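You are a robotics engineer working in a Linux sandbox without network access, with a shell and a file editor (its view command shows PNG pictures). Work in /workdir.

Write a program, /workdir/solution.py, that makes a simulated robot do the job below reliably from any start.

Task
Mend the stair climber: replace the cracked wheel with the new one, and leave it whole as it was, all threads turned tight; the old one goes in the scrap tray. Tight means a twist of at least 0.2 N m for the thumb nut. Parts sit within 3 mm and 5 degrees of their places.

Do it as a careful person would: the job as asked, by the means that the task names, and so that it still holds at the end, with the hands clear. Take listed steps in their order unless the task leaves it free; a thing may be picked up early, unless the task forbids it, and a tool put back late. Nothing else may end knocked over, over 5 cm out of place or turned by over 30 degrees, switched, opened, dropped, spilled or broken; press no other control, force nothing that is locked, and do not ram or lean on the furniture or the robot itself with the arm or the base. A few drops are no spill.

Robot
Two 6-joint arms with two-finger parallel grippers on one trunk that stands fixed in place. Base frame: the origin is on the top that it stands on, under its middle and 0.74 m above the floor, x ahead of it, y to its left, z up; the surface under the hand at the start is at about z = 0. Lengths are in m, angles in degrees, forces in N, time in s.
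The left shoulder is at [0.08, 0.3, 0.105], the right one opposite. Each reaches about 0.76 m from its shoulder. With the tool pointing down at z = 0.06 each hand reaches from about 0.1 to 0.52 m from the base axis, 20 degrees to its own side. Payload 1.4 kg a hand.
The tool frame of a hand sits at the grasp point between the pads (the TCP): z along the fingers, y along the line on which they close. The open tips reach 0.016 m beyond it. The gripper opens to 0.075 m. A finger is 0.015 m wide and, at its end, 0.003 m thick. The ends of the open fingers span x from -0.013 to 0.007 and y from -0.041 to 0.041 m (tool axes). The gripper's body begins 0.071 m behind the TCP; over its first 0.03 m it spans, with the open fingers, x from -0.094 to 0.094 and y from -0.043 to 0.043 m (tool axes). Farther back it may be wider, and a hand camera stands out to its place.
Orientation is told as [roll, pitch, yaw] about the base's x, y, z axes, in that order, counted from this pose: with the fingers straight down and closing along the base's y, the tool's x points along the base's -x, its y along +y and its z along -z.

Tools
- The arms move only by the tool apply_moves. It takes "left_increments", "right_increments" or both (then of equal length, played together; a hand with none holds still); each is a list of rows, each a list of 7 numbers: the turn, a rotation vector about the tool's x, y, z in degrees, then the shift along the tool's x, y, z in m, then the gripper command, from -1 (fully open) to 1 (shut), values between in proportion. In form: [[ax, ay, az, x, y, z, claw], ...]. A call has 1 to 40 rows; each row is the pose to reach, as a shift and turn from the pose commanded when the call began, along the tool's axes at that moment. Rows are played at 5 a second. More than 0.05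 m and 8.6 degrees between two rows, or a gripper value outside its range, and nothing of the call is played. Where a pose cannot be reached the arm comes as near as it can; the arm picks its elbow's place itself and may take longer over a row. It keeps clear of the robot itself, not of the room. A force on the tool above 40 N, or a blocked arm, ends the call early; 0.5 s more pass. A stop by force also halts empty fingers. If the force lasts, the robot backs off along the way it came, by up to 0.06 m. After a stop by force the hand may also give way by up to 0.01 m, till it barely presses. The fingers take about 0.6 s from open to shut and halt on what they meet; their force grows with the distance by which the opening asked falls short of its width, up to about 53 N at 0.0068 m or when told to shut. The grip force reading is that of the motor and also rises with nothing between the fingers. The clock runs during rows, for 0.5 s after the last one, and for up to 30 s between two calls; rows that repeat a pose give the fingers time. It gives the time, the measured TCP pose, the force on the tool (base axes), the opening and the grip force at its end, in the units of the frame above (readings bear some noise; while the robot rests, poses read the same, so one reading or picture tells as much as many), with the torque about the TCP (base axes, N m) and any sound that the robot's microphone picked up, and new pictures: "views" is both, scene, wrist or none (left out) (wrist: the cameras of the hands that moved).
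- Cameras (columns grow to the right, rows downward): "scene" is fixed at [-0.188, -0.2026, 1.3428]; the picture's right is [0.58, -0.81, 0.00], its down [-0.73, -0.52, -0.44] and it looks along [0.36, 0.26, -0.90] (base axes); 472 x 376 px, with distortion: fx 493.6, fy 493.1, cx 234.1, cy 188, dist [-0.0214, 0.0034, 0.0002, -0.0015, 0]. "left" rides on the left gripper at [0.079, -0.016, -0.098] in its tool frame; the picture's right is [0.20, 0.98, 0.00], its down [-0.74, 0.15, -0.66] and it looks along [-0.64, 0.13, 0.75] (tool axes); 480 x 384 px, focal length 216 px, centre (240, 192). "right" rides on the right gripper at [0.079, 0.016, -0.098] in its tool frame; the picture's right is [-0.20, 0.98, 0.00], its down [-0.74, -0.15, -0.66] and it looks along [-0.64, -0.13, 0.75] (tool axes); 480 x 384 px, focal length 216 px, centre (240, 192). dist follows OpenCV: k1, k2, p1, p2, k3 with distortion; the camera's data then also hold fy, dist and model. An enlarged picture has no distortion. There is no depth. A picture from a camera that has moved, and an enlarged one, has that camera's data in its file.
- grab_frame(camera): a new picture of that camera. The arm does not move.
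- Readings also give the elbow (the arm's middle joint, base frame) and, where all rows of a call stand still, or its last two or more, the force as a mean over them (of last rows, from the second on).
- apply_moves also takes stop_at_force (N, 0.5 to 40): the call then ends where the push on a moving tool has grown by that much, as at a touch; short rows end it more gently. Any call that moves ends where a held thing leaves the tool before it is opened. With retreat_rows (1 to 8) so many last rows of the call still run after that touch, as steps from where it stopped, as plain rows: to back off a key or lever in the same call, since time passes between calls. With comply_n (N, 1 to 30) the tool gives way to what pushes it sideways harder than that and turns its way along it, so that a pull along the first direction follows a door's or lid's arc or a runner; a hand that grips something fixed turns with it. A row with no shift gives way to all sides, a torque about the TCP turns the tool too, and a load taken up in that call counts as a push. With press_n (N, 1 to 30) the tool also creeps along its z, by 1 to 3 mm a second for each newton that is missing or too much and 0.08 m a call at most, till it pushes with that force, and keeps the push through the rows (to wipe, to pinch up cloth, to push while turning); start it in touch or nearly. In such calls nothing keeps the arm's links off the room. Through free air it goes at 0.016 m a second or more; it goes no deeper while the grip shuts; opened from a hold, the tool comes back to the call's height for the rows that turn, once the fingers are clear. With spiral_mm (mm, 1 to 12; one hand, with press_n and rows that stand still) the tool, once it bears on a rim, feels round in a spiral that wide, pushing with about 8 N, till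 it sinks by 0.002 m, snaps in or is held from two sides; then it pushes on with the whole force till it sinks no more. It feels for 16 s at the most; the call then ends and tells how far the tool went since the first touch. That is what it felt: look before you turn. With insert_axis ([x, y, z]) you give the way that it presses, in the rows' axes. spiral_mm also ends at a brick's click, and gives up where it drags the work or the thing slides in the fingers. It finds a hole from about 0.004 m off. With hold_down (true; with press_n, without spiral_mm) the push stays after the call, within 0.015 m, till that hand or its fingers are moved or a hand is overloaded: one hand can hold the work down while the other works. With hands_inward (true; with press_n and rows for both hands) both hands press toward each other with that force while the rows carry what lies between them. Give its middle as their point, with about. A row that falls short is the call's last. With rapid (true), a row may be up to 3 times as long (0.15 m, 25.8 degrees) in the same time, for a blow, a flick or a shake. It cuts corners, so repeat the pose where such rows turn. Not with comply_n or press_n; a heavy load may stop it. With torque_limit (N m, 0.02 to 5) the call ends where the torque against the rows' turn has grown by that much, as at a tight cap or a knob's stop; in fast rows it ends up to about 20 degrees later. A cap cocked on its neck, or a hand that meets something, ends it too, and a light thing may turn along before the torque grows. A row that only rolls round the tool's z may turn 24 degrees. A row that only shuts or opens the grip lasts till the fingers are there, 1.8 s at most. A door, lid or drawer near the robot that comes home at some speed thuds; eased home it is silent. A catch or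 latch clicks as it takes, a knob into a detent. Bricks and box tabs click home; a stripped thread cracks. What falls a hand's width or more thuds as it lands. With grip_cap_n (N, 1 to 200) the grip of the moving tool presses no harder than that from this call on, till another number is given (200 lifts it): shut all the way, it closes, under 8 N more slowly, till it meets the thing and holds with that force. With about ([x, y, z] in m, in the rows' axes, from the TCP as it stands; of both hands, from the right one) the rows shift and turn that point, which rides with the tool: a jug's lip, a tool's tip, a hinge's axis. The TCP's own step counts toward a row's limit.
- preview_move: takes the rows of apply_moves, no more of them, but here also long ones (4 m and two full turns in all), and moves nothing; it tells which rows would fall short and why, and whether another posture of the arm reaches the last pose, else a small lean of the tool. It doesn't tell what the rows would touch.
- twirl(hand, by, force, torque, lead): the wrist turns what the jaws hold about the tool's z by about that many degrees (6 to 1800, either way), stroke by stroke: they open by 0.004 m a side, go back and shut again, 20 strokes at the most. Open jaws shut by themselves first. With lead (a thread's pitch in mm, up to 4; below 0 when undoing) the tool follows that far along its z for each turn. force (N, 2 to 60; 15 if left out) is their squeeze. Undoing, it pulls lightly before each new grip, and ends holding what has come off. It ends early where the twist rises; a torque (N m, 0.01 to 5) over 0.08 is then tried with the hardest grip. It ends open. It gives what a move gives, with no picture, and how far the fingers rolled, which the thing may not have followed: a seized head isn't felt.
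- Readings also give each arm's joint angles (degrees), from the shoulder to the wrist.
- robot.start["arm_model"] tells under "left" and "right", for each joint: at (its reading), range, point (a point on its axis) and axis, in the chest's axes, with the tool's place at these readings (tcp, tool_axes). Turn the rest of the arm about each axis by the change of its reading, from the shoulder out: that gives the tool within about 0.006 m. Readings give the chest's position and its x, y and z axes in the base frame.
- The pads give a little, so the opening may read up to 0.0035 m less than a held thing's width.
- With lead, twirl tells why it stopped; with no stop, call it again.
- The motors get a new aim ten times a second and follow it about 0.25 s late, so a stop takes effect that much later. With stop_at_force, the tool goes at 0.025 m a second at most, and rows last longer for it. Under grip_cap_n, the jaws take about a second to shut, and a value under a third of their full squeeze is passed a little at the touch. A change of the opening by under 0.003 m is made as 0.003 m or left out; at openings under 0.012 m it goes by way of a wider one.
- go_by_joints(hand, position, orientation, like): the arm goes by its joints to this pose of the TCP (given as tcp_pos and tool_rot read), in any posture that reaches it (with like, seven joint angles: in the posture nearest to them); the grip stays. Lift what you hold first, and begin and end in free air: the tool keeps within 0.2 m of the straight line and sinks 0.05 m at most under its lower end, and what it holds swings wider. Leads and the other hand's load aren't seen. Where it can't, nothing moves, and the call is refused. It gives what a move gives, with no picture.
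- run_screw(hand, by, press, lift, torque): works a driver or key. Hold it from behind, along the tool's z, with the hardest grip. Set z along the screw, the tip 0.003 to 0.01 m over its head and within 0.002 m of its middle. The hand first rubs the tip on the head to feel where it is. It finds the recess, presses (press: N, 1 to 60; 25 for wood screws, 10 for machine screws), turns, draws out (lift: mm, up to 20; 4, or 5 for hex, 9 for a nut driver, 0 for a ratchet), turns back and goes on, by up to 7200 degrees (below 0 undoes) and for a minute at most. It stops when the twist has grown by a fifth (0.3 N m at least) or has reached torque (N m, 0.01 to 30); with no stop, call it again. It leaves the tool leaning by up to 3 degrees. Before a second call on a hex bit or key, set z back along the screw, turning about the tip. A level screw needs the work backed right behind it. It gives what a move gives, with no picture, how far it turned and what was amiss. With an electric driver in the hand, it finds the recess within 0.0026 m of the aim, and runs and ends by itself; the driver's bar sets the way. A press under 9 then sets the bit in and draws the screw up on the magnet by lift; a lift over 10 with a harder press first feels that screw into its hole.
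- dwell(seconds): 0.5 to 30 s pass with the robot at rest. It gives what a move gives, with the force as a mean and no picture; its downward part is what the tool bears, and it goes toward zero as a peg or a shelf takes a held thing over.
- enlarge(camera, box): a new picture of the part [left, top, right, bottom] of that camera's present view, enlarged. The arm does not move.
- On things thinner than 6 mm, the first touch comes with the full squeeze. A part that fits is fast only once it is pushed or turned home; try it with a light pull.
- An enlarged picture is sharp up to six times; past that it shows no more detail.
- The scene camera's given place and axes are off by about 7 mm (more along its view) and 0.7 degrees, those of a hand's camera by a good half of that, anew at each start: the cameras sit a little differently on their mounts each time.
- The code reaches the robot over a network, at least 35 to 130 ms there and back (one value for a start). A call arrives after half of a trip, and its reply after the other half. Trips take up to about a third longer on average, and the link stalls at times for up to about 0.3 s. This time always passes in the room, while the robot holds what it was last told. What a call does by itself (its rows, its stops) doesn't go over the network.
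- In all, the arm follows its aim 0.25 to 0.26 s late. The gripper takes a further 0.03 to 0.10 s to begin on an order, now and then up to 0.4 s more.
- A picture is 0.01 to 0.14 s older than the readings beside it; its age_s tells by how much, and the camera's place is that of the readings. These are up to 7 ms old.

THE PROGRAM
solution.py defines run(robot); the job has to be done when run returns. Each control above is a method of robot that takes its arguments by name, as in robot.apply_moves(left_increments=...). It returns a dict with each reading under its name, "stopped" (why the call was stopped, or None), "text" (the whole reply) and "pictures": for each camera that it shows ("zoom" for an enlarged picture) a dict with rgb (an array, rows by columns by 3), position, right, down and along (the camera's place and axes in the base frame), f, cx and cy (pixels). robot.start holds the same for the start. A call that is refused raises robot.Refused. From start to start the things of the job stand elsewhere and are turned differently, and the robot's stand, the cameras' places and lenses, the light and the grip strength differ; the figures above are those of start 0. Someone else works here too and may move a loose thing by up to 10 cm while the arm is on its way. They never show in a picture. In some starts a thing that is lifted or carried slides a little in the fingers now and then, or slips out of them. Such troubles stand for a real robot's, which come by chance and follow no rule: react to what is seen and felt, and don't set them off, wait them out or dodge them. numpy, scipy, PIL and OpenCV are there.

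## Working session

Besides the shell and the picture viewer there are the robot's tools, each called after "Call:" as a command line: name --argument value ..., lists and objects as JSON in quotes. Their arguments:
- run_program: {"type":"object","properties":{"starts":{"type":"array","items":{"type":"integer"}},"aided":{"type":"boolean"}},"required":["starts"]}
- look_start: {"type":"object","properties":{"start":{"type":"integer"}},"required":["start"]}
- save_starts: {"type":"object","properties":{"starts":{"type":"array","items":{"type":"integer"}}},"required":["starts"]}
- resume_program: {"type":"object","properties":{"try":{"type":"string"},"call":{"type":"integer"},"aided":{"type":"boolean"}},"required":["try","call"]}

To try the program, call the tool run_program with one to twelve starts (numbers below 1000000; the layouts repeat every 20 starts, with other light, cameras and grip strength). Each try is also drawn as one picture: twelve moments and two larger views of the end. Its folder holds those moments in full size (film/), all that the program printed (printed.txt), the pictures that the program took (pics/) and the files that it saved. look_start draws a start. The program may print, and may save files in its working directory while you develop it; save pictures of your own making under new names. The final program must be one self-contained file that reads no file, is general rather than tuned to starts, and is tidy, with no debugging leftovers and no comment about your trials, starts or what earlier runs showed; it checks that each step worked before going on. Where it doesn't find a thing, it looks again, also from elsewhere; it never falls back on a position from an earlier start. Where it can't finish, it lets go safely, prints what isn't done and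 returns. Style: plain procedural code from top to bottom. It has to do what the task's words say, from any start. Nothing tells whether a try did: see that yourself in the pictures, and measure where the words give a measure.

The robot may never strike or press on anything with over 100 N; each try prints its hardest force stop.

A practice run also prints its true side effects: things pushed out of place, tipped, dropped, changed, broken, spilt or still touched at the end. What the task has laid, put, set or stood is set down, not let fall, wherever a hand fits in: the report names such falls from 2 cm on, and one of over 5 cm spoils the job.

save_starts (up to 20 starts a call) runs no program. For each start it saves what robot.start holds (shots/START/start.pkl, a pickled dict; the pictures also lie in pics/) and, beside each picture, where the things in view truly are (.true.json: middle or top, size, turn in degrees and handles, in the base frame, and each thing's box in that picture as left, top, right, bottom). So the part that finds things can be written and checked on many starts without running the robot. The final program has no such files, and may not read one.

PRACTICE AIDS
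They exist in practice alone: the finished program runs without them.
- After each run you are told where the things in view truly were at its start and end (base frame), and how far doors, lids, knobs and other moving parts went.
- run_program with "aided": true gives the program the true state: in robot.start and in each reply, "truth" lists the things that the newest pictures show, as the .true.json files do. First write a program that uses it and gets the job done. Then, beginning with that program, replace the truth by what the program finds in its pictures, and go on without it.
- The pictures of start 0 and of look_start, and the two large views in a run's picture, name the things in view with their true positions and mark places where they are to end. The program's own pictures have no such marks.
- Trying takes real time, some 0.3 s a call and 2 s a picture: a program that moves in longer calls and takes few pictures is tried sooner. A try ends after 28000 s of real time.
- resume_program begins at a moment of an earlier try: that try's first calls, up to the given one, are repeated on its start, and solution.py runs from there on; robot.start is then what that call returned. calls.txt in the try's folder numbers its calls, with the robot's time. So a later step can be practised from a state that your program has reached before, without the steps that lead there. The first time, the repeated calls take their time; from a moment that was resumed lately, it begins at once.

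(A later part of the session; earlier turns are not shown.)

Call:
run_program --starts '[240,241,242,243,244,245,246,247,248,249]'

```text
start 240: the program ran to its end; ended at 1011 s after 525 calls; force stops 0; side effects: none; picture: runs/063_start240/film.png
truly, at the start (base frame, m): wheel middle [0.15, 0.097, 0.02], turned 31.0 degrees; wheel middle [0.389, 0.21, 0.045], turned -90.0 degrees; wheel middle [0.308, 0.257, 0.045], turned -90.0 degrees; star plate middle [0.348, 0.21, 0.08], turned -90.0 degrees; thumb nut middle [0.389, 0.21, 0.078], turned -90.0 degrees; thumb nut middle [0.308, 0.257, 0.078], turned -90.0 degrees; thumb nut middle [0.308, 0.163, 0.078], turned -90.0 degrees; cracked wheel middle [0.308, 0.163, 0.045], turned -90.0 degrees; scrap tray top [0.33, -0.125, 0.004], turned -90.0 degrees; stock carton middle [0.475, -0.355, 0.025], turned -89.0 degrees; stock carton middle [0.285, -0.355, 0.025], turned -91.0 degrees; scrap tray middle [0.33, -0.125, 0.018], turned -90.0 degrees; stock carton middle [0.665, -0.355, 0.025], turned -91.0 degrees; leaflet middle [0.645, 0.123, 0.133], turned -91.0 degrees
truly, at the end (base frame, m): wheel middle [0.308, 0.163, 0.045], turned 71.0 degrees; wheel middle [0.389, 0.21, 0.045], turned -90.0 degrees; wheel middle [0.308, 0.257, 0.045], turned -90.0 degrees; star plate middle [0.348, 0.21, 0.079], turned -90.0 degrees; thumb nut middle [0.389, 0.21, 0.078], turned 19.0 degrees; thumb nut middle [0.308, 0.257, 0.078], turned 45.0 degrees; thumb nut middle [0.308, 0.163, 0.078], turned 30.0 degrees; cracked wheel middle [0.33, -0.128, 0.024], turned 152.0 degrees; scrap tray top [0.33, -0.125, 0.004], turned -90.0 degrees; stock carton middle [0.475, -0.355, 0.025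], turned -89.0 degrees; stock carton middle [0.285, -0.355, 0.025], turned -91.0 degrees; scrap tray middle [0.33, -0.125, 0.018], turned -90.0 degrees; stock carton middle [0.665, -0.355, 0.025], turned -91.0 degrees; leaflet middle [0.645, 0.123, 0.133], turned -91.0 degrees
The stair climber is mended. Twist on its nuts (N m): 0.47 0.53 0.57

start 241: the program ran to its end; ended at 1007 s after 524 calls; force stops 0; side effects: none; picture: runs/063_start241/film.png
truly, at the start (base frame, m): wheel middle [0.197, -0.24, 0.02], turned -98.0 degrees; wheel middle [0.339, -0.09, 0.045], turned -90.0 degrees; wheel middle [0.258, -0.043, 0.045], turned -90.0 degrees; star plate middle [0.298, -0.09, 0.08], turned -90.0 degrees; thumb nut middle [0.339, -0.09, 0.078], turned -90.0 degrees; thumb nut middle [0.258, -0.043, 0.078], turned -90.0 degrees; thumb nut middle [0.258, -0.137, 0.078], turned -90.0 degrees; cracked wheel middle [0.258, -0.137, 0.045], turned -90.0 degrees; scrap tray top [0.28, -0.425, 0.004], turned -90.0 degrees; stock carton middle [0.425, 0.475, 0.025], turned -91.0 degrees; scrap tray middle [0.28, -0.425, 0.018], turned -90.0 degrees; stock carton middle [0.235, 0.475, 0.025], turned -89.0 degrees; stock carton middle [0.615, 0.475, 0.025], turned -89.0 degrees; leaflet middle [0.57, -0.043, 0.133], turned -96.0 degrees; stock carton middle [0.425, -0.655, 0.025], turned -89.0 degrees; stock carton middle [0.235, -0.655, 0.025], turned -91.0 degrees
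truly, at the end (base frame, m): wheel middle [0.258, -0.137, 0.045], turned -112.0 degrees; wheel middle [0.339, -0.09, 0.045], turned -90.0 degrees; wheel middle [0.258, -0.043, 0.045], turned -90.0 degrees; star plate middle [0.298, -0.091, 0.079], turned -90.0 degrees; thumb nut middle [0.339, -0.09, 0.078], turned 56.0 degrees; thumb nut middle [0.258, -0.043, 0.078], turned 31.0 degrees; thumb nut middle [0.258, -0.137, 0.078], turned 33.0 degrees; cracked wheel middle [0.28, -0.42, 0.024], turned -157.0 degrees; scrap tray top [0.28, -0.425, 0.004], turned -90.0 degrees; stock carton middle [0.425, 0.475, 0.025], turned -91.0 degrees; scrap tray middle [0.28, -0.425, 0.018], turned -90.0 degrees; stock carton middle [0.235, 0.475, 0.025], turned -89.0 degrees; stock carton middle [0.615, 0.475, 0.025], turned -89.0 degrees; leaflet middle [0.57, -0.043, 0.133], turned -96.0 degrees; stock carton middle [0.425, -0.655, 0.025], turned -89.0 degrees; stock carton middle [0.235, -0.655, 0.025], turned -91.0 degrees
The stair climber is mended. Twist on its nuts (N m): 0.50 0.47 0.52

start 242: the program ran to its end; ended at 935 s after 496 calls; force stops 0; side effects: none; picture: runs/063_start242/film.png
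truly, at the start (base frame, m): wheel middle [0.256, -0.244, 0.02], turned -130.0 degrees; wheel middle [0.389, -0.09, 0.045], turned -90.0 degrees; wheel middle [0.308, -0.043, 0.045], turned -90.0 degrees; star plate middle [0.348, -0.09, 0.08], turned -90.0 degrees; thumb nut middle [0.389, -0.09, 0.078], turned -90.0 degrees; thumb nut middle [0.308, -0.043, 0.078], turned -90.0 degrees; thumb nut middle [0.308, -0.137, 0.078], turned -90.0 degrees; cracked wheel middle [0.308, -0.137, 0.045], turned -90.0 degrees; scrap tray top [0.33, -0.425, 0.004], turned -90.0 degrees; scrap tray middle [0.33, -0.425, 0.018], turned -90.0 degrees; stock carton middle [0.475, 0.475, 0.025], turned -91.0 degrees; stock carton middle [0.285, 0.475, 0.025], turned -89.0 degrees; leaflet middle [0.611, -0.163, 0.133], turned -94.0 degrees; stock carton middle [0.665, 0.475, 0.025], turned -89.0 degrees; stock carton middle [0.475, -0.655, 0.025], turned -89.0 degrees; stock carton middle [0.285, -0.655, 0.025], turned -91.0 degrees
truly, at the end (base frame, m): wheel middle [0.308, -0.137, 0.045], turned -111.0 degrees; wheel middle [0.389, -0.09, 0.045], turned -90.0 degrees; wheel middle [0.308, -0.043, 0.045], turned -90.0 degrees; star plate middle [0.348, -0.09, 0.079], turned -90.0 degrees; thumb nut middle [0.389, -0.09, 0.078], turned 14.0 degrees; thumb nut middle [0.308, -0.043, 0.078], turned 25.0 degrees; thumb nut middle [0.308, -0.137, 0.078], turned 56.0 degrees; cracked wheel middle [0.329, -0.424, 0.024], turned -148.0 degrees; scrap tray top [0.33, -0.425, 0.004], turned -90.0 degrees; scrap tray middle [0.33, -0.425, 0.018], turned -90.0 degrees; stock carton middle [0.475, 0.475, 0.025], turned -91.0 degrees; stock carton middle [0.285, 0.475, 0.025], turned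 -89.0 degrees; leaflet middle [0.611, -0.163, 0.133], turned -94.0 degrees; stock carton middle [0.665, 0.475, 0.025], turned -89.0 degrees; stock carton middle [0.475, -0.655, 0.025], turned -89.0 degrees; stock carton middle [0.285, -0.655, 0.025], turned -91.0 degrees
The stair climber is mended. Twist on its nuts (N m): 0.48 0.48 0.47

start 243: the program ran to its end; ended at 1098 s after 571 calls; force stops 0; side effects: none; picture: runs/063_start243/film.png
truly, at the start (base frame, m): wheel middle [0.137, 0.095, 0.02], turned 0.0 degrees; wheel middle [0.389, 0.21, 0.045], turned -90.0 degrees; wheel middle [0.308, 0.257, 0.045], turned -90.0 degrees; star plate middle [0.348, 0.21, 0.08], turned -90.0 degrees; thumb nut middle [0.389, 0.21, 0.078], turned -90.0 degrees; thumb nut middle [0.308, 0.257, 0.078], turned -90.0 degrees; thumb nut middle [0.308, 0.163, 0.078], turned -90.0 degrees; cracked wheel middle [0.308, 0.163, 0.045], turned -90.0 degrees; scrap tray top [0.33, -0.125, 0.004], turned -90.0 degrees; stock carton middle [0.475, -0.355, 0.025], turned -89.0 degrees; stock carton middle [0.285, -0.355, 0.025], turned -91.0 degrees; leaflet middle [0.57, 0.32, 0.133], turned -89.0 degrees; scrap tray middle [0.33, -0.125, 0.018], turned -90.0 degrees; stock carton middle [0.665, -0.355, 0.025], turned -91.0 degrees
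truly, at the end (base frame, m): wheel middle [0.308, 0.163, 0.045], turned 37.0 degrees; wheel middle [0.389, 0.21, 0.045], turned -90.0 degrees; wheel middle [0.308, 0.257, 0.045], turned -90.0 degrees; star plate middle [0.348, 0.21, 0.079], turned -90.0 degrees; thumb nut middle [0.389, 0.21, 0.078], turned 28.0 degrees; thumb nut middle [0.308, 0.257, 0.078], turned 92.0 degrees; thumb nut middle [0.308, 0.163, 0.078], turned 36.0 degrees; cracked wheel middle [0.33, -0.124, 0.024], turned 151.0 degrees; scrap tray top [0.33, -0.125, 0.004], turned -90.0 degrees; stock carton middle [0.475, -0.355, 0.025], turned -89.0 degrees; stock carton middle [0.285, -0.355, 0.025], turned -91.0 degrees; leaflet middle [0.57, 0.32, 0.133], turned -89.0 degrees; scrap tray middle [0.33, -0.125, 0.018], turned -90.0 degrees; stock carton middle [0.665, -0.355, 0.025], turned -91.0 degrees
The stair climber is mended. Twist on its nuts (N m): 0.46 0.47 0.46

start 244: the program ran to its end; ended at 1112 s after 606 calls; force stops 0; side effects: none; picture: runs/063_start244/film.png
truly, at the start (base frame, m): wheel middle [0.275, -0.266, 0.02], turned 58.0 degrees; wheel middle [0.389, -0.09, 0.045], turned -90.0 degrees; wheel middle [0.308, -0.043, 0.045], turned -90.0 degrees; star plate middle [0.348, -0.09, 0.08], turned -90.0 degrees; thumb nut middle [0.389, -0.09, 0.078], turned -90.0 degrees; thumb nut middle [0.308, -0.043, 0.078], turned -90.0 degrees; thumb nut middle [0.308, -0.137, 0.078], turned -90.0 degrees; cracked wheel middle [0.308, -0.137, 0.045], turned -90.0 degrees; scrap tray top [0.33, -0.425, 0.004], turned -90.0 degrees; scrap tray middle [0.33, -0.425, 0.018], turned -90.0 degrees; stock carton middle [0.475, 0.475, 0.025],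 turned -91.0 degrees; stock carton middle [0.285, 0.475, 0.025], turned -89.0 degrees; leaflet middle [0.59, -0.049, 0.133], turned -76.0 degrees; stock carton middle [0.665, 0.475, 0.025], turned -89.0 degrees; stock carton middle [0.475, -0.655, 0.025], turned -89.0 degrees; stock carton middle [0.285, -0.655, 0.025], turned -91.0 degrees
truly, at the end (base frame, m): wheel middle [0.308, -0.137, 0.045], turned 91.0 degrees; wheel middle [0.389, -0.09, 0.045], turned -90.0 degrees; wheel middle [0.308, -0.043, 0.045], turned -90.0 degrees; star plate middle [0.348, -0.091, 0.079], turned -90.0 degrees; thumb nut middle [0.389, -0.09, 0.078], turned -54.0 degrees; thumb nut middle [0.308, -0.043, 0.078], turned 16.0 degrees; thumb nut middle [0.308, -0.137, 0.078], turned 26.0 degrees; cracked wheel middle [0.329, -0.424, 0.024], turned -154.0 degrees; scrap tray top [0.33, -0.425, 0.004], turned -90.0 degrees; scrap tray middle [0.33, -0.425, 0.018], turned -90.0 degrees; stock carton middle [0.475, 0.475, 0.025], turned -91.0 degrees; stock carton middle [0.285, 0.475, 0.025], turned -89.0 degrees; leaflet middle [0.59, -0.049, 0.133], turned -76.0 degrees; stock carton middle [0.665, 0.475, 0.025], turned -89.0 degrees; stock carton middle [0.475, -0.655, 0.025], turned -89.0 degrees; stock carton middle [0.285, -0.655, 0.025], turned -91.0 degrees
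The stair climber is mended. Twist on its nuts (N m): 0.47 0.46 0.49

start 245: the program ran to its end; ended at 1026 s after 541 calls; force stops 0; side effects: none; picture: runs/063_start245/film.png
truly, at the start (base frame, m): wheel middle [0.266, -0.243, 0.02], turned -114.0 degrees; wheel middle [0.389, -0.09, 0.045], turned -90.0 degrees; wheel middle [0.308, -0.043, 0.045], turned -90.0 degrees; star plate middle [0.348, -0.09, 0.08], turned -90.0 degrees; thumb nut middle [0.389, -0.09, 0.078], turned -90.0 degrees; thumb nut middle [0.308, -0.043, 0.078], turned -90.0 degrees; thumb nut middle [0.308, -0.137, 0.078], turned -90.0 degrees; cracked wheel middle [0.308, -0.137, 0.045], turned -90.0 degrees; scrap tray top [0.33, -0.425, 0.004], turned -90.0 degrees; scrap tray middle [0.33, -0.425, 0.018], turned -90.0 degrees; stock carton middle [0.475, 0.475, 0.025], turned -91.0 degrees; stock carton middle [0.285, 0.475, 0.025], turned -89.0 degrees; stock carton middle [0.665, 0.475, 0.025], turned -89.0 degrees; leaflet middle [0.587, 0.004, 0.133], turned -83.0 degrees; stock carton middle [0.475, -0.655, 0.025], turned -89.0 degrees; stock carton middle [0.285, -0.655, 0.025], turned -91.0 degrees
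truly, at the end (base frame, m): wheel middle [0.308, -0.137, 0.045], turned -96.0 degrees; wheel middle [0.389, -0.09, 0.045], turned -90.0 degrees; wheel middle [0.308, -0.043, 0.045], turned -90.0 degrees; star plate middle [0.349, -0.09, 0.079], turned -90.0 degrees; thumb nut middle [0.389, -0.09, 0.078], turned -80.0 degrees; thumb nut middle [0.308, -0.043, 0.078], turned 21.0 degrees; thumb nut middle [0.308, -0.137, 0.078], turned 24.0 degrees; cracked wheel middle [0.329, -0.423, 0.024], turned -147.0 degrees; scrap tray top [0.33, -0.425, 0.004], turned -90.0 degrees; scrap tray middle [0.33, -0.425, 0.018], turned -90.0 degrees; stock carton middle [0.475, 0.475, 0.025], turned -91.0 degrees; stock carton middle [0.285, 0.475, 0.025], turned -89.0 degrees; stock carton middle [0.665, 0.475, 0.025], turned -89.0 degrees; leaflet middle [0.587, 0.004, 0.133], turned -83.0 degrees; stock carton middle [0.475, -0.655, 0.025], turned -89.0 degrees; stock carton middle [0.285, -0.655, 0.025], turned -91.0 degrees
The stair climber is mended. Twist on its nuts (N m): 0.49 0.47 0.48

start 246: the program ran to its end; ended at 998 s after 537 calls; force stops 0; side effects: none; picture: runs/063_start246/film.png
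truly, at the start (base frame, m): wheel middle [0.181, -0.243, 0.02], turned 170.0 degrees; wheel middle [0.389, -0.09, 0.045], turned -90.0 degrees; wheel middle [0.308, -0.043, 0.045], turned -90.0 degrees; star plate middle [0.348, -0.09, 0.08], turned -90.0 degrees; thumb nut middle [0.389, -0.09, 0.078], turned -90.0 degrees; thumb nut middle [0.308, -0.043, 0.078], turned -90.0 degrees; thumb nut middle [0.308, -0.137, 0.078], turned -90.0 degrees; cracked wheel middle [0.308, -0.137, 0.045], turned -90.0 degrees; scrap tray top [0.33, -0.425, 0.004], turned -90.0 degrees; scrap tray middle [0.33, -0.425, 0.018], turned -90.0 degrees; stock carton middle [0.475, 0.475, 0.025], turned -91.0 degrees; stock carton middle [0.285, 0.475, 0.025], turned -89.0 degrees; leaflet middle [0.585, 0.048, 0.133], turned -78.0 degrees; stock carton middle [0.665, 0.475, 0.025], turned -89.0 degrees; stock carton middle [0.475, -0.655, 0.025], turned -89.0 degrees; stock carton middle [0.285, -0.655, 0.025], turned -91.0 degrees
truly, at the end (base frame, m): wheel middle [0.308, -0.137, 0.045], turned -150.0 degrees; wheel middle [0.389, -0.09, 0.045], turned -90.0 degrees; wheel middle [0.308, -0.043, 0.045], turned -90.0 degrees; star plate middle [0.348, -0.09, 0.079], turned -90.0 degrees; thumb nut middle [0.389, -0.09, 0.078], turned -51.0 degrees; thumb nut middle [0.308, -0.043, 0.078], turned 17.0 degrees; thumb nut middle [0.308, -0.137, 0.078], turned 28.0 degrees; cracked wheel middle [0.327, -0.426, 0.024], turned -148.0 degrees; scrap tray top [0.33, -0.425, 0.004], turned -90.0 degrees; scrap tray middle [0.33, -0.425, 0.018], turned -90.0 degrees; stock carton middle [0.475, 0.475, 0.025], turned -91.0 degrees; stock carton middle [0.285, 0.475, 0.025], turned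 -89.0 degrees; leaflet middle [0.585, 0.048, 0.133], turned -78.0 degrees; stock carton middle [0.665, 0.475, 0.025], turned -89.0 degrees; stock carton middle [0.475, -0.655, 0.025], turned -89.0 degrees; stock carton middle [0.285, -0.655, 0.025], turned -91.0 degrees
The stair climber is mended. Twist on its nuts (N m): 0.51 0.48 0.47

start 247: the program ran to its end; ended at 989 s after 504 calls; force stops 0; side effects: none; picture: runs/063_start247/film.png
truly, at the start (base frame, m): wheel middle [0.346, -0.249, 0.02], turned -6.0 degrees; wheel middle [0.339, -0.09, 0.045], turned -90.0 degrees; wheel middle [0.258, -0.043, 0.045], turned -90.0 degrees; star plate middle [0.298, -0.09, 0.08], turned -90.0 degrees; thumb nut middle [0.339, -0.09, 0.078], turned -90.0 degrees; thumb nut middle [0.258, -0.043, 0.078], turned -90.0 degrees; thumb nut middle [0.258, -0.137, 0.078], turned -90.0 degrees; cracked wheel middle [0.258, -0.137, 0.045], turned -90.0 degrees; stock carton middle [0.425, 0.475, 0.025], turned -91.0 degrees; scrap tray middle [0.28, -0.425, 0.018], turned -90.0 degrees; stock carton middle [0.235, 0.475, 0.025], turned -89.0 degrees; stock carton middle [0.615, 0.475, 0.025], turned -89.0 degrees; leaflet middle [0.581, 0.001, 0.133], turned -94.0 degrees; stock carton middle [0.425, -0.655, 0.025], turned -89.0 degrees; stock carton middle [0.235, -0.655, 0.025], turned -91.0 degrees; stock carton middle [0.615, -0.655, 0.025], turned -91.0 degrees
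truly, at the end (base frame, m): wheel middle [0.258, -0.137, 0.045], turned 25.0 degrees; wheel middle [0.339, -0.09, 0.045], turned -90.0 degrees; wheel middle [0.258, -0.043, 0.045], turned -90.0 degrees; star plate middle [0.298, -0.09, 0.079], turned -90.0 degrees; thumb nut middle [0.339, -0.09, 0.078], turned 22.0 degrees; thumb nut middle [0.258, -0.043, 0.078], turned 50.0 degrees; thumb nut middle [0.258, -0.137, 0.078], turned 6.0 degrees; cracked wheel middle [0.279, -0.426, 0.024], turned -155.0 degrees; stock carton middle [0.425, 0.475, 0.025], turned -91.0 degrees; scrap tray middle [0.28, -0.425, 0.018], turned -90.0 degrees; stock carton middle [0.235, 0.475, 0.025], turned -89.0 degrees; stock carton middle [0.615, 0.475, 0.025], turned -89.0 degrees; leaflet middle [0.581, 0.001, 0.133], turned -94.0 degrees; stock carton middle [0.425, -0.655, 0.025], turned -89.0 degrees; stock carton middle [0.235, -0.655, 0.025], turned -91.0 degrees; stock carton middle [0.615, -0.655, 0.025], turned -91.0 degrees
The stair climber is mended. Twist on its nuts (N m): 0.46 0.46 0.46

start 248: the program ran to its end; ended at 991 s after 511 calls; force stops 0; side effects: none; picture: runs/063_start248/film.png
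truly, at the start (base frame, m): wheel middle [0.406, -0.274, 0.02], turned 144.0 degrees; wheel middle [0.389, -0.09, 0.045], turned -90.0 degrees; wheel middle [0.308, -0.043, 0.045], turned -90.0 degrees; star plate middle [0.348, -0.09, 0.08], turned -90.0 degrees; thumb nut middle [0.389, -0.09, 0.078], turned -90.0 degrees; thumb nut middle [0.308, -0.043, 0.078], turned -90.0 degrees; thumb nut middle [0.308, -0.137, 0.078], turned -90.0 degrees; cracked wheel middle [0.308, -0.137, 0.045], turned -90.0 degrees; scrap tray top [0.33, -0.425, 0.004], turned -90.0 degrees; scrap tray middle [0.33, -0.425, 0.018], turned -90.0 degrees; stock carton middle [0.475, 0.475, 0.025], turned -91.0 degrees; stock carton middle [0.285, 0.475, 0.025], turned -89.0 degrees; leaflet middle [0.621, -0.126, 0.133], turned -93.0 degrees; stock carton middle [0.665, 0.475, 0.025], turned -89.0 degrees; stock carton middle [0.475, -0.655, 0.025], turned -89.0 degrees; stock carton middle [0.285, -0.655, 0.025], turned -91.0 degrees
truly, at the end (base frame, m): wheel middle [0.308, -0.136, 0.045], turned 173.0 degrees; wheel middle [0.389, -0.09, 0.045], turned -90.0 degrees; wheel middle [0.308, -0.043, 0.045], turned -90.0 degrees; star plate middle [0.348, -0.09, 0.079], turned -90.0 degrees; thumb nut middle [0.389, -0.09, 0.078], turned 9.0 degrees; thumb nut middle [0.308, -0.043, 0.078], turned 22.0 degrees; thumb nut middle [0.308, -0.137, 0.078], turned 31.0 degrees; cracked wheel middle [0.329, -0.423, 0.024], turned -146.0 degrees; scrap tray top [0.33, -0.425, 0.004], turned -90.0 degrees; scrap tray middle [0.33, -0.425, 0.018], turned -90.0 degrees; stock carton middle [0.475, 0.475, 0.025], turned -91.0 degrees; stock carton middle [0.285, 0.475, 0.025], turned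 -89.0 degrees; leaflet middle [0.621, -0.126, 0.133], turned -93.0 degrees; stock carton middle [0.665, 0.475, 0.025], turned -89.0 degrees; stock carton middle [0.475, -0.655, 0.025], turned -89.0 degrees; stock carton middle [0.285, -0.655, 0.025], turned -91.0 degrees
The stair climber is mended. Twist on its nuts (N m): 0.50 0.51 0.49

start 249: the program ran to its end; ended at 936 s after 497 calls; force stops 0; side effects: none; picture: runs/063_start249/film.png
truly, at the start (base frame, m): wheel middle [0.346, -0.271, 0.02], turned 69.0 degrees; wheel middle [0.339, -0.09, 0.045], turned -90.0 degrees; wheel middle [0.258, -0.043, 0.045], turned -90.0 degrees; star plate middle [0.298, -0.09, 0.08], turned -90.0 degrees; thumb nut middle [0.339, -0.09, 0.078], turned -90.0 degrees; thumb nut middle [0.258, -0.043, 0.078], turned -90.0 degrees; thumb nut middle [0.258, -0.137, 0.078], turned -90.0 degrees; cracked wheel middle [0.258, -0.137, 0.045], turned -90.0 degrees; stock carton middle [0.425, 0.475, 0.025], turned -91.0 degrees; scrap tray middle [0.28, -0.425, 0.018], turned -90.0 degrees; stock carton middle [0.235, 0.475, 0.025], turned -89.0 degrees; stock carton middle [0.615, 0.475, 0.025], turned -89.0 degrees; leaflet middle [0.57, -0.023, 0.133], turned -96.0 degrees; stock carton middle [0.425, -0.655, 0.025], turned -89.0 degrees; stock carton middle [0.235, -0.655, 0.025], turned -91.0 degrees; stock carton middle [0.615, -0.655, 0.025], turned -91.0 degrees
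truly, at the end (base frame, m): wheel middle [0.258, -0.137, 0.045], turned 103.0 degrees; wheel middle [0.339, -0.09, 0.045], turned -90.0 degrees; wheel middle [0.258, -0.043, 0.045], turned -90.0 degrees; star plate middle [0.298, -0.091, 0.079], turned -90.0 degrees; thumb nut middle [0.339, -0.09, 0.078], turned 18.0 degrees; thumb nut middle [0.258, -0.043, 0.078], turned 3.0 degrees; thumb nut middle [0.258, -0.137, 0.078], turned 36.0 degrees; cracked wheel middle [0.277, -0.424, 0.024], turned -157.0 degrees; stock carton middle [0.425, 0.475, 0.025], turned -91.0 degrees; scrap tray middle [0.28, -0.425, 0.018], turned -90.0 degrees; stock carton middle [0.235, 0.475, 0.025], turned -89.0 degrees; stock carton middle [0.615, 0.475, 0.025], turned -89.0 degrees; leaflet middle [0.57, -0.023, 0.133], turned -96.0 degrees; stock carton middle [0.425, -0.655, 0.025], turned -89.0 degrees; stock carton middle [0.235, -0.655, 0.025], turned -91.0 degrees; stock carton middle [0.615, -0.655, 0.025], turned -91.0 degrees
The stair climber is mended. Twist on its nuts (N m): 0.52 0.46 0.52
```

Call:
run_program --starts '[250,251,252,253,254,255,256,257,258,259]'

```text
start 250: the program ran to its end; ended at 1121 s after 637 calls; force stops 0; side effects: none; picture: runs/064_start250/film.png
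truly, at the start (base frame, m): wheel middle [0.285, -0.25, 0.02], turned -53.0 degrees; wheel middle [0.389, -0.09, 0.045], turned -90.0 degrees; wheel middle [0.308, -0.043, 0.045], turned -90.0 degrees; star plate middle [0.348, -0.09, 0.08], turned -90.0 degrees; thumb nut middle [0.389, -0.09, 0.078], turned -90.0 degrees; thumb nut middle [0.308, -0.043, 0.078], turned -90.0 degrees; thumb nut middle [0.308, -0.137, 0.078], turned -90.0 degrees; cracked wheel middle [0.308, -0.137, 0.045], turned -90.0 degrees; scrap tray top [0.33, -0.425, 0.004], turned -90.0 degrees; scrap tray middle [0.33, -0.425, 0.018], turned -90.0 degrees; stock carton middle [0.475, 0.475, 0.025], turned -91.0 degrees; stock carton middle [0.285, 0.475, 0.025], turned -89.0 degrees; leaflet middle [0.595, 0.033, 0.133], turned -103.0 degrees; stock carton middle [0.665, 0.475, 0.025], turned -89.0 degrees; stock carton middle [0.475, -0.655, 0.025], turned -89.0 degrees; stock carton middle [0.285, -0.655, 0.025], turned -91.0 degrees
truly, at the end (base frame, m): wheel middle [0.308, -0.137, 0.045], turned -32.0 degrees; wheel middle [0.389, -0.09, 0.045], turned -90.0 degrees; wheel middle [0.308, -0.043, 0.045], turned -90.0 degrees; star plate middle [0.348, -0.091, 0.079], turned -90.0 degrees; thumb nut middle [0.389, -0.09, 0.078], turned -3.0 degrees; thumb nut middle [0.308, -0.043, 0.078], turned 22.0 degrees; thumb nut middle [0.308, -0.137, 0.078], turned 31.0 degrees; cracked wheel middle [0.329, -0.425, 0.024], turned -120.0 degrees; scrap tray top [0.33, -0.425, 0.004], turned -90.0 degrees; scrap tray middle [0.33, -0.425, 0.018], turned -90.0 degrees; stock carton middle [0.475, 0.475, 0.025], turned -91.0 degrees; stock carton middle [0.285, 0.475, 0.025], turned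 -89.0 degrees; leaflet middle [0.595, 0.033, 0.133], turned -103.0 degrees; stock carton middle [0.665, 0.475, 0.025], turned -89.0 degrees; stock carton middle [0.475, -0.655, 0.025], turned -89.0 degrees; stock carton middle [0.285, -0.655, 0.025], turned -91.0 degrees
The stair climber is mended. Twist on its nuts (N m): 0.48 0.46 0.46

start 251: the program ran to its end; ended at 1032 s after 556 calls; force stops 0; side effects: none; picture: runs/064_start251/film.png
truly, at the start (base frame, m): wheel middle [0.399, -0.298, 0.02], turned 66.0 degrees; wheel middle [0.389, -0.14, 0.045], turned -90.0 degrees; wheel middle [0.308, -0.093, 0.045], turned -90.0 degrees; star plate middle [0.348, -0.14, 0.08], turned -90.0 degrees; thumb nut middle [0.389, -0.14, 0.078], turned -90.0 degrees; thumb nut middle [0.308, -0.093, 0.078], turned -90.0 degrees; thumb nut middle [0.308, -0.187, 0.078], turned -90.0 degrees; cracked wheel middle [0.308, -0.187, 0.045], turned -90.0 degrees; scrap tray top [0.33, -0.475, 0.004], turned -90.0 degrees; stock carton middle [0.475, 0.425, 0.025], turned -91.0 degrees; stock carton middle [0.285, 0.425, 0.025], turned -89.0 degrees; scrap tray middle [0.33, -0.475, 0.018], turned -90.0 degrees; stock carton middle [0.665, 0.425, 0.025], turned -89.0 degrees; leaflet middle [0.633, -0.059, 0.133], turned -86.0 degrees; stock carton middle [0.475, -0.705, 0.025], turned -89.0 degrees; stock carton middle [0.285, -0.705, 0.025], turned -91.0 degrees
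truly, at the end (base frame, m): wheel middle [0.308, -0.187, 0.045], turned 60.0 degrees; wheel middle [0.389, -0.14, 0.045], turned -90.0 degrees; wheel middle [0.308, -0.093, 0.045], turned -90.0 degrees; star plate middle [0.348, -0.14, 0.079], turned -90.0 degrees; thumb nut middle [0.389, -0.14, 0.078], turned 13.0 degrees; thumb nut middle [0.308, -0.093, 0.078], turned 34.0 degrees; thumb nut middle [0.308, -0.187, 0.078], turned 63.0 degrees; cracked wheel middle [0.326, -0.476, 0.024], turned -147.0 degrees; scrap tray top [0.33, -0.475, 0.004], turned -90.0 degrees; stock carton middle [0.475, 0.425, 0.025], turned -91.0 degrees; stock carton middle [0.285, 0.425, 0.025], turned -89.0 degrees; scrap tray middle [0.33, -0.475, 0.018], turned -90.0 degrees; stock carton middle [0.665, 0.425, 0.025], turned -89.0 degrees; leaflet middle [0.633, -0.059, 0.133], turned -86.0 degrees; stock carton middle [0.475, -0.705, 0.025], turned -89.0 degrees; stock carton middle [0.285, -0.705, 0.025], turned -91.0 degrees
The stair climber is mended. Twist on its nuts (N m): 0.47 0.47 0.48

start 252: the program ran to its end; ended at 963 s after 516 calls; force stops 0; side effects: none; picture: runs/064_start252/film.png
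truly, at the start (base frame, m): wheel middle [0.247, -0.32, 0.02], turned -72.0 degrees; wheel middle [0.389, -0.14, 0.045], turned -90.0 degrees; wheel middle [0.308, -0.093, 0.045], turned -90.0 degrees; star plate middle [0.348, -0.14, 0.08], turned -90.0 degrees; thumb nut middle [0.389, -0.14, 0.078], turned -90.0 degrees; thumb nut middle [0.308, -0.093, 0.078], turned -90.0 degrees; thumb nut middle [0.308, -0.187, 0.078], turned -90.0 degrees; cracked wheel middle [0.308, -0.187, 0.045], turned -90.0 degrees; scrap tray top [0.33, -0.475, 0.004], turned -90.0 degrees; stock carton middle [0.475, 0.425, 0.025], turned -91.0 degrees; stock carton middle [0.285, 0.425, 0.025], turned -89.0 degrees; scrap tray middle [0.33, -0.475, 0.018], turned -90.0 degrees; leaflet middle [0.58, -0.118, 0.133], turned -96.0 degrees; stock carton middle [0.665, 0.425, 0.025], turned -89.0 degrees; stock carton middle [0.475, -0.705, 0.025], turned -89.0 degrees; stock carton middle [0.285, -0.705, 0.025], turned -91.0 degrees
truly, at the end (base frame, m): wheel middle [0.308, -0.187, 0.045], turned -39.0 degrees; wheel middle [0.389, -0.14, 0.045], turned -90.0 degrees; wheel middle [0.308, -0.093, 0.045], turned -90.0 degrees; star plate middle [0.348, -0.14, 0.079], turned -90.0 degrees; thumb nut middle [0.389, -0.14, 0.078], turned 20.0 degrees; thumb nut middle [0.308, -0.093, 0.078], turned 26.0 degrees; thumb nut middle [0.308, -0.187, 0.078], turned 32.0 degrees; cracked wheel middle [0.327, -0.474, 0.024], turned -148.0 degrees; scrap tray top [0.33, -0.475, 0.004], turned -90.0 degrees; stock carton middle [0.475, 0.425, 0.025], turned -91.0 degrees; stock carton middle [0.285, 0.425, 0.025], turned -89.0 degrees; scrap tray middle [0.33, -0.475, 0.018], turned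 -90.0 degrees; leaflet middle [0.58, -0.118, 0.133], turned -96.0 degrees; stock carton middle [0.665, 0.425, 0.025], turned -89.0 degrees; stock carton middle [0.475, -0.705, 0.025], turned -89.0 degrees; stock carton middle [0.285, -0.705, 0.025], turned -91.0 degrees
The stair climber is mended. Twist on its nuts (N m): 0.50 0.48 0.50

start 253: the program ran to its end; ended at 1143 s after 592 calls; force stops 0; side effects: none; picture: runs/064_start253/film.png
truly, at the start (base frame, m): wheel middle [0.396, -0.007, 0.02], turned -1.0 degrees; wheel middle [0.268, 0.07, 0.045], turned -45.0 degrees; wheel middle [0.178, 0.046, 0.045], turned -45.0 degrees; star plate middle [0.239, 0.041, 0.08], turned -45.0 degrees; thumb nut middle [0.268, 0.07, 0.078], turned -45.0 degrees; thumb nut middle [0.178, 0.046, 0.078], turned -45.0 degrees; thumb nut middle [0.244, -0.02, 0.078], turned -45.0 degrees; cracked wheel middle [0.244, -0.02, 0.045], turned -45.0 degrees; scrap tray top [0.463, -0.209, 0.004], turned -45.0 degrees; scrap tray middle [0.463, -0.209, 0.018], turned -45.0 degrees; stock carton middle [0.594, -0.403, 0.025], turned -46.0 degrees; stock carton middle [0.728, -0.269, 0.025], turned -44.0 degrees; leaflet middle [0.481, 0.177, 0.133], turned -50.0 degrees
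truly, at the end (base frame, m): wheel middle [0.244, -0.02, 0.045], turned -17.0 degrees; wheel middle [0.268, 0.07, 0.045], turned -45.0 degrees; wheel middle [0.178, 0.046, 0.045], turned -45.0 degrees; star plate middle [0.239, 0.042, 0.079], turned -45.0 degrees; thumb nut middle [0.268, 0.07, 0.078], turned 77.0 degrees; thumb nut middle [0.178, 0.046, 0.078], turned 43.0 degrees; thumb nut middle [0.244, -0.02, 0.078], turned 36.0 degrees; cracked wheel middle [0.461, -0.211, 0.024], turned -68.0 degrees; scrap tray top [0.463, -0.209, 0.004], turned -45.0 degrees; scrap tray middle [0.463, -0.209, 0.018], turned -45.0 degrees; stock carton middle [0.594, -0.403, 0.025], turned -46.0 degrees; stock carton middle [0.728, -0.269, 0.025], turned -44.0 degrees; leaflet middle [0.481, 0.177, 0.133], turned -50.0 degrees
The stair climber is mended. Twist on its nuts (N m): 0.46 0.52 0.47

start 254: the program ran to its end; ended at 1001 s after 520 calls; force stops 0; side effects: none; picture: runs/064_start254/film.png
truly, at the start (base frame, m): wheel middle [0.32, -0.262, 0.02], turned -116.0 degrees; wheel middle [0.389, -0.09, 0.045], turned -90.0 degrees; wheel middle [0.308, -0.043, 0.045], turned -90.0 degrees; star plate middle [0.348, -0.09, 0.08], turned -90.0 degrees; thumb nut middle [0.389, -0.09, 0.078], turned -90.0 degrees; thumb nut middle [0.308, -0.043, 0.078], turned -90.0 degrees; thumb nut middle [0.308, -0.137, 0.078], turned -90.0 degrees; cracked wheel middle [0.308, -0.137, 0.045], turned -90.0 degrees; scrap tray top [0.33, -0.425, 0.004], turned -90.0 degrees; scrap tray middle [0.33, -0.425, 0.018], turned -90.0 degrees; stock carton middle [0.475, 0.475, 0.025], turned -91.0 degrees; stock carton middle [0.285, 0.475,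 0.025], turned -89.0 degrees; leaflet middle [0.561, -0.071, 0.133], turned -89.0 degrees; stock carton middle [0.665, 0.475, 0.025], turned -89.0 degrees; stock carton middle [0.475, -0.655, 0.025], turned -89.0 degrees; stock carton middle [0.285, -0.655, 0.025], turned -91.0 degrees
truly, at the end (base frame, m): wheel middle [0.308, -0.137, 0.045], turned -91.0 degrees; wheel middle [0.389, -0.09, 0.045], turned -90.0 degrees; wheel middle [0.308, -0.043, 0.045], turned -90.0 degrees; star plate middle [0.348, -0.09, 0.079], turned -90.0 degrees; thumb nut middle [0.389, -0.09, 0.078], turned -18.0 degrees; thumb nut middle [0.308, -0.043, 0.078], turned 27.0 degrees; thumb nut middle [0.308, -0.137, 0.078], turned 60.0 degrees; cracked wheel middle [0.329, -0.421, 0.024], turned -145.0 degrees; scrap tray top [0.33, -0.425, 0.004], turned -90.0 degrees; scrap tray middle [0.33, -0.425, 0.018], turned -90.0 degrees; stock carton middle [0.475, 0.475, 0.025], turned -91.0 degrees; stock carton middle [0.285, 0.475, 0.025], turned -89.0 degrees; leaflet middle [0.561, -0.071, 0.133], turned -89.0 degrees; stock carton middle [0.665, 0.475, 0.025], turned -89.0 degrees; stock carton middle [0.475, -0.655, 0.025], turned -89.0 degrees; stock carton middle [0.285, -0.655, 0.025], turned -91.0 degrees
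The stair climber is mended. Twist on its nuts (N m): 0.50 0.47 0.48

start 255: the program ran to its end; ended at 1049 s after 549 calls; force stops 0; side effects: none; picture: runs/064_start255/film.png
truly, at the start (base frame, m): wheel middle [0.127, -0.159, 0.02], turned -58.0 degrees; wheel middle [0.389, -0.09, 0.045], turned -90.0 degrees; wheel middle [0.308, -0.043, 0.045], turned -90.0 degrees; star plate middle [0.348, -0.09, 0.08], turned -90.0 degrees; thumb nut middle [0.389, -0.09, 0.078], turned -90.0 degrees; thumb nut middle [0.308, -0.043, 0.078], turned -90.0 degrees; thumb nut middle [0.308, -0.137, 0.078], turned -90.0 degrees; cracked wheel middle [0.308, -0.137, 0.045], turned -90.0 degrees; scrap tray top [0.33, -0.425, 0.004], turned -90.0 degrees; scrap tray middle [0.33, -0.425, 0.018], turned -90.0 degrees; stock carton middle [0.475, 0.475, 0.025], turned -91.0 degrees; stock carton middle [0.285, 0.475, 0.025], turned -89.0 degrees; leaflet middle [0.629, -0.105, 0.133], turned -87.0 degrees; stock carton middle [0.665, 0.475, 0.025], turned -89.0 degrees; stock carton middle [0.475, -0.655, 0.025], turned -89.0 degrees; stock carton middle [0.285, -0.655, 0.025], turned -91.0 degrees
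truly, at the end (base frame, m): wheel middle [0.308, -0.137, 0.045], turned -57.0 degrees; wheel middle [0.389, -0.09, 0.045], turned -90.0 degrees; wheel middle [0.308, -0.043, 0.045], turned -90.0 degrees; star plate middle [0.348, -0.091, 0.079], turned -90.0 degrees; thumb nut middle [0.389, -0.09, 0.078], turned -57.0 degrees; thumb nut middle [0.308, -0.043, 0.078], turned 16.0 degrees; thumb nut middle [0.308, -0.137, 0.078], turned 31.0 degrees; cracked wheel middle [0.327, -0.425, 0.024], turned -145.0 degrees; scrap tray top [0.33, -0.425, 0.004], turned -90.0 degrees; scrap tray middle [0.33, -0.425, 0.018], turned -90.0 degrees; stock carton middle [0.475, 0.475, 0.025], turned -91.0 degrees; stock carton middle [0.285, 0.475, 0.025], turned -89.0 degrees; leaflet middle [0.629, -0.105, 0.133], turned -87.0 degrees; stock carton middle [0.665, 0.475, 0.025], turned -89.0 degrees; stock carton middle [0.475, -0.655, 0.025], turned -89.0 degrees; stock carton middle [0.285, -0.655, 0.025], turned -91.0 degrees
The stair climber is mended. Twist on its nuts (N m): 0.46 0.52 0.49

start 256: the program ran to its end; ended at 939 s after 499 calls; force stops 0; side effects: none; picture: runs/064_start256/film.png
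truly, at the start (base frame, m): wheel middle [0.374, -0.309, 0.02], turned -108.0 degrees; wheel middle [0.389, -0.14, 0.045], turned -90.0 degrees; wheel middle [0.308, -0.093, 0.045], turned -90.0 degrees; star plate middle [0.348, -0.14, 0.08], turned -90.0 degrees; thumb nut middle [0.389, -0.14, 0.078], turned -90.0 degrees; thumb nut middle [0.308, -0.093, 0.078], turned -90.0 degrees; thumb nut middle [0.308, -0.187, 0.078], turned -90.0 degrees; cracked wheel middle [0.308, -0.187, 0.045], turned -90.0 degrees; scrap tray top [0.33, -0.475, 0.004], turned -90.0 degrees; stock carton middle [0.475, 0.425, 0.025], turned -91.0 degrees; stock carton middle [0.285, 0.425, 0.025], turned -89.0 degrees; scrap tray middle [0.33, -0.475, 0.018], turned -90.0 degrees; leaflet middle [0.638, -0.174, 0.133], turned -88.0 degrees; stock carton middle [0.665, 0.425, 0.025], turned -89.0 degrees; stock carton middle [0.475, -0.705, 0.025], turned -89.0 degrees; stock carton middle [0.285, -0.705, 0.025], turned -91.0 degrees
truly, at the end (base frame, m): wheel middle [0.308, -0.187, 0.045], turned -82.0 degrees; wheel middle [0.389, -0.14, 0.045], turned -90.0 degrees; wheel middle [0.308, -0.093, 0.045], turned -90.0 degrees; star plate middle [0.348, -0.14, 0.079], turned -90.0 degrees; thumb nut middle [0.389, -0.14, 0.078], turned 27.0 degrees; thumb nut middle [0.308, -0.093, 0.078], turned 30.0 degrees; thumb nut middle [0.308, -0.187, 0.078], turned 65.0 degrees; cracked wheel middle [0.329, -0.472, 0.024], turned -145.0 degrees; scrap tray top [0.33, -0.475, 0.004], turned -90.0 degrees; stock carton middle [0.475, 0.425, 0.025], turned -91.0 degrees; stock carton middle [0.285, 0.425, 0.025], turned -89.0 degrees; scrap tray middle [0.33, -0.475, 0.018], turned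 -90.0 degrees; leaflet middle [0.638, -0.174, 0.133], turned -88.0 degrees; stock carton middle [0.665, 0.425, 0.025], turned -89.0 degrees; stock carton middle [0.475, -0.705, 0.025], turned -89.0 degrees; stock carton middle [0.285, -0.705, 0.025], turned -91.0 degrees
The stair climber is mended. Twist on its nuts (N m): 0.48 0.46 0.46

start 257: the program ran to its end; ended at 1066 s after 579 calls; force stops 0; side effects: none; picture: runs/064_start257/film.png
truly, at the start (base frame, m): wheel middle [0.194, -0.204, 0.02], turned 72.0 degrees; wheel middle [0.389, -0.09, 0.045], turned -90.0 degrees; wheel middle [0.308, -0.043, 0.045], turned -90.0 degrees; star plate middle [0.348, -0.09, 0.08], turned -90.0 degrees; thumb nut middle [0.389, -0.09, 0.078], turned -90.0 degrees; thumb nut middle [0.308, -0.043, 0.078], turned -90.0 degrees; thumb nut middle [0.308, -0.137, 0.078], turned -90.0 degrees; cracked wheel middle [0.308, -0.137, 0.045], turned -90.0 degrees; scrap tray top [0.33, -0.425, 0.004], turned -90.0 degrees; scrap tray middle [0.33, -0.425, 0.018], turned -90.0 degrees; stock carton middle [0.475, 0.475, 0.025], turned -91.0 degrees; stock carton middle [0.285, 0.475, 0.025], turned -89.0 degrees; leaflet middle [0.558, -0.088, 0.133], turned -87.0 degrees; stock carton middle [0.665, 0.475, 0.025], turned -89.0 degrees; stock carton middle [0.475, -0.655, 0.025], turned -89.0 degrees; stock carton middle [0.285, -0.655, 0.025], turned -91.0 degrees
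truly, at the end (base frame, m): wheel middle [0.308, -0.137, 0.045], turned 68.0 degrees; wheel middle [0.389, -0.09, 0.045], turned -90.0 degrees; wheel middle [0.308, -0.043, 0.045], turned -90.0 degrees; star plate middle [0.348, -0.09, 0.079], turned -90.0 degrees; thumb nut middle [0.389, -0.09, 0.078], turned 4.0 degrees; thumb nut middle [0.308, -0.043, 0.078], turned 12.0 degrees; thumb nut middle [0.308, -0.137, 0.078], turned -1.0 degrees; cracked wheel middle [0.329, -0.426, 0.024], turned -151.0 degrees; scrap tray top [0.33, -0.425, 0.004], turned -90.0 degrees; scrap tray middle [0.33, -0.425, 0.018], turned -90.0 degrees; stock carton middle [0.475, 0.475, 0.025], turned -91.0 degrees; stock carton middle [0.285, 0.475, 0.025], turned -89.0 degrees; leaflet middle [0.558, -0.088, 0.133], turned -87.0 degrees; stock carton middle [0.665, 0.475, 0.025], turned -89.0 degrees; stock carton middle [0.475, -0.655, 0.025], turned -89.0 degrees; stock carton middle [0.285, -0.655, 0.025], turned -91.0 degrees
The stair climber is mended. Twist on its nuts (N m): 0.46 0.48 0.49

start 258: the program ran to its end; ended at 941 s after 489 calls; force stops 0; side effects: none; picture: runs/064_start258/film.png
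truly, at the start (base frame, m): wheel middle [0.146, -0.208, 0.02], turned -96.0 degrees; wheel middle [0.389, -0.14, 0.045], turned -90.0 degrees; wheel middle [0.308, -0.093, 0.045], turned -90.0 degrees; star plate middle [0.348, -0.14, 0.08], turned -90.0 degrees; thumb nut middle [0.389, -0.14, 0.078], turned -90.0 degrees; thumb nut middle [0.308, -0.093, 0.078], turned -90.0 degrees; thumb nut middle [0.308, -0.187, 0.078], turned -90.0 degrees; cracked wheel middle [0.308, -0.187, 0.045], turned -90.0 degrees; scrap tray top [0.33, -0.475, 0.004], turned -90.0 degrees; stock carton middle [0.475, 0.425, 0.025], turned -91.0 degrees; stock carton middle [0.285, 0.425, 0.025], turned -89.0 degrees; scrap tray middle [0.33, -0.475, 0.018], turned -90.0 degrees; stock carton middle [0.665, 0.425, 0.025], turned -89.0 degrees; leaflet middle [0.644, 0.002, 0.133], turned -88.0 degrees; stock carton middle [0.475, -0.705, 0.025], turned -89.0 degrees; stock carton middle [0.285, -0.705, 0.025], turned -91.0 degrees
truly, at the end (base frame, m): wheel middle [0.308, -0.187, 0.045], turned -87.0 degrees; wheel middle [0.389, -0.14, 0.045], turned -90.0 degrees; wheel middle [0.308, -0.093, 0.045], turned -90.0 degrees; star plate middle [0.348, -0.14, 0.079], turned -90.0 degrees; thumb nut middle [0.389, -0.14, 0.078], turned 11.0 degrees; thumb nut middle [0.308, -0.093, 0.078], turned 29.0 degrees; thumb nut middle [0.308, -0.187, 0.078], turned 28.0 degrees; cracked wheel middle [0.328, -0.471, 0.024], turned -145.0 degrees; scrap tray top [0.33, -0.475, 0.004], turned -90.0 degrees; stock carton middle [0.475, 0.425, 0.025], turned -91.0 degrees; stock carton middle [0.285, 0.425, 0.025], turned -89.0 degrees; scrap tray middle [0.33, -0.475, 0.018], turned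 -90.0 degrees; stock carton middle [0.665, 0.425, 0.025], turned -89.0 degrees; leaflet middle [0.644, 0.002, 0.133], turned -88.0 degrees; stock carton middle [0.475, -0.705, 0.025], turned -89.0 degrees; stock carton middle [0.285, -0.705, 0.025], turned -91.0 degrees
The stair climber is mended. Twist on its nuts (N m): 0.47 0.49 0.49

start 259: the program ran to its end; ended at 960 s after 503 calls; force stops 0; side effects: none; picture: runs/064_start259/film.png
truly, at the start (base frame, m): wheel middle [0.252, -0.27, 0.02], turned 122.0 degrees; wheel middle [0.339, -0.09, 0.045], turned -90.0 degrees; wheel middle [0.258, -0.043, 0.045], turned -90.0 degrees; star plate middle [0.298, -0.09, 0.08], turned -90.0 degrees; thumb nut middle [0.339, -0.09, 0.078], turned -90.0 degrees; thumb nut middle [0.258, -0.043, 0.078], turned -90.0 degrees; thumb nut middle [0.258, -0.137, 0.078], turned -90.0 degrees; cracked wheel middle [0.258, -0.137, 0.045], turned -90.0 degrees; scrap tray top [0.28, -0.425, 0.004], turned -90.0 degrees; leaflet middle [0.52, -0.202, 0.133], turned -88.0 degrees; stock carton middle [0.425, 0.475, 0.025], turned -91.0 degrees; scrap tray middle [0.28, -0.425, 0.018], turned -90.0 degrees; stock carton middle [0.235, 0.475, 0.025], turned -89.0 degrees; stock carton middle [0.615, 0.475, 0.025], turned -89.0 degrees; stock carton middle [0.425, -0.655, 0.025], turned -89.0 degrees; stock carton middle [0.235, -0.655, 0.025], turned -91.0 degrees
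truly, at the end (base frame, m): wheel middle [0.258, -0.137, 0.045], turned 152.0 degrees; wheel middle [0.339, -0.09, 0.045], turned -90.0 degrees; wheel middle [0.258, -0.043, 0.045], turned -90.0 degrees; star plate middle [0.298, -0.09, 0.079], turned -90.0 degrees; thumb nut middle [0.339, -0.09, 0.078], turned 19.0 degrees; thumb nut middle [0.258, -0.043, 0.078], turned 30.0 degrees; thumb nut middle [0.258, -0.137, 0.078], turned 28.0 degrees; cracked wheel middle [0.28, -0.423, 0.024], turned -151.0 degrees; scrap tray top [0.28, -0.425, 0.004], turned -90.0 degrees; leaflet middle [0.52, -0.202, 0.133], turned -88.0 degrees; stock carton middle [0.425, 0.475, 0.025], turned -91.0 degrees; scrap tray middle [0.28, -0.425, 0.018], turned -90.0 degrees; stock carton middle [0.235, 0.475, 0.025], turned -89.0 degrees; stock carton middle [0.615, 0.475, 0.025], turned -89.0 degrees; stock carton middle [0.425, -0.655, 0.025], turned -89.0 degrees; stock carton middle [0.235, -0.655, 0.025], turned -91.0 degrees
The stair climber is mended. Twist on its nuts (N m): 0.55 0.52 0.47
```

```bash
cd /workdir; cat exp/moved.py; python3 exp/moved.py 063 064; for d in runs/063_* runs/064_*; do cmp -s $d/solution.py solution.py || echo differs $d; done; ls runs/064_start250 runs/064_start250/pics | head -20; grep -hv "apply_moves$\|enlarge$\|preview_move$" runs/063_*/calls.txt runs/064_*/calls.txt | head
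```

```text
import glob,json,os,cv2,numpy as np,sys
ims=[]
for r in sorted(sum((glob.glob('runs/'+p+'_*') for p in sys.argv[1:]),[])):
    fs=sorted(glob.glob(r+'/pics/*_zoom.png'),key=lambda f:int(os.path.basename(f).split('_')[0]))
    last=None
    for k,f in enumerate(fs):
        n=int(os.path.basename(f).split('_')[0])
        if not 200<n<330: continue
        im=cv2.resize(cv2.imread(f),(60,48)).astype(float)
        red=((im[...,2]-im[...,1]-abs(im[...,1]-im[...,0]))/(im[...,2]+20)>0.3).mean()
        if red>0.3 and (last is None or k==last+1): last=k
    if last is None: print(r,'none'); continue
    row=[cv2.resize(cv2.imread(f),(160,128),interpolation=cv2.INTER_AREA) for f in fs[last+1:last+4]]
    row=np.hstack(row); cv2.putText(row,r[-12:],(2,11),0,0.4,(0,255,255),1); ims.append(row)
ims+=[ims[0]*0]*(-len(ims)%4)
cv2.imwrite('m.png',np.vstack([np.hstack(ims[i:i+4]) for i in range(0,len(ims),4)]))
runs/064_start250:
calls.txt
film
film.png
pics
printed.txt
solution.py

runs/064_start250/pics:
000_left.json
000_left.png
000_right.json
000_right.png
000_scene.json
000_scene.png
003_zoom.json
003_zoom.png
006_zoom.json
006_zoom.png
007_zoom.json
```

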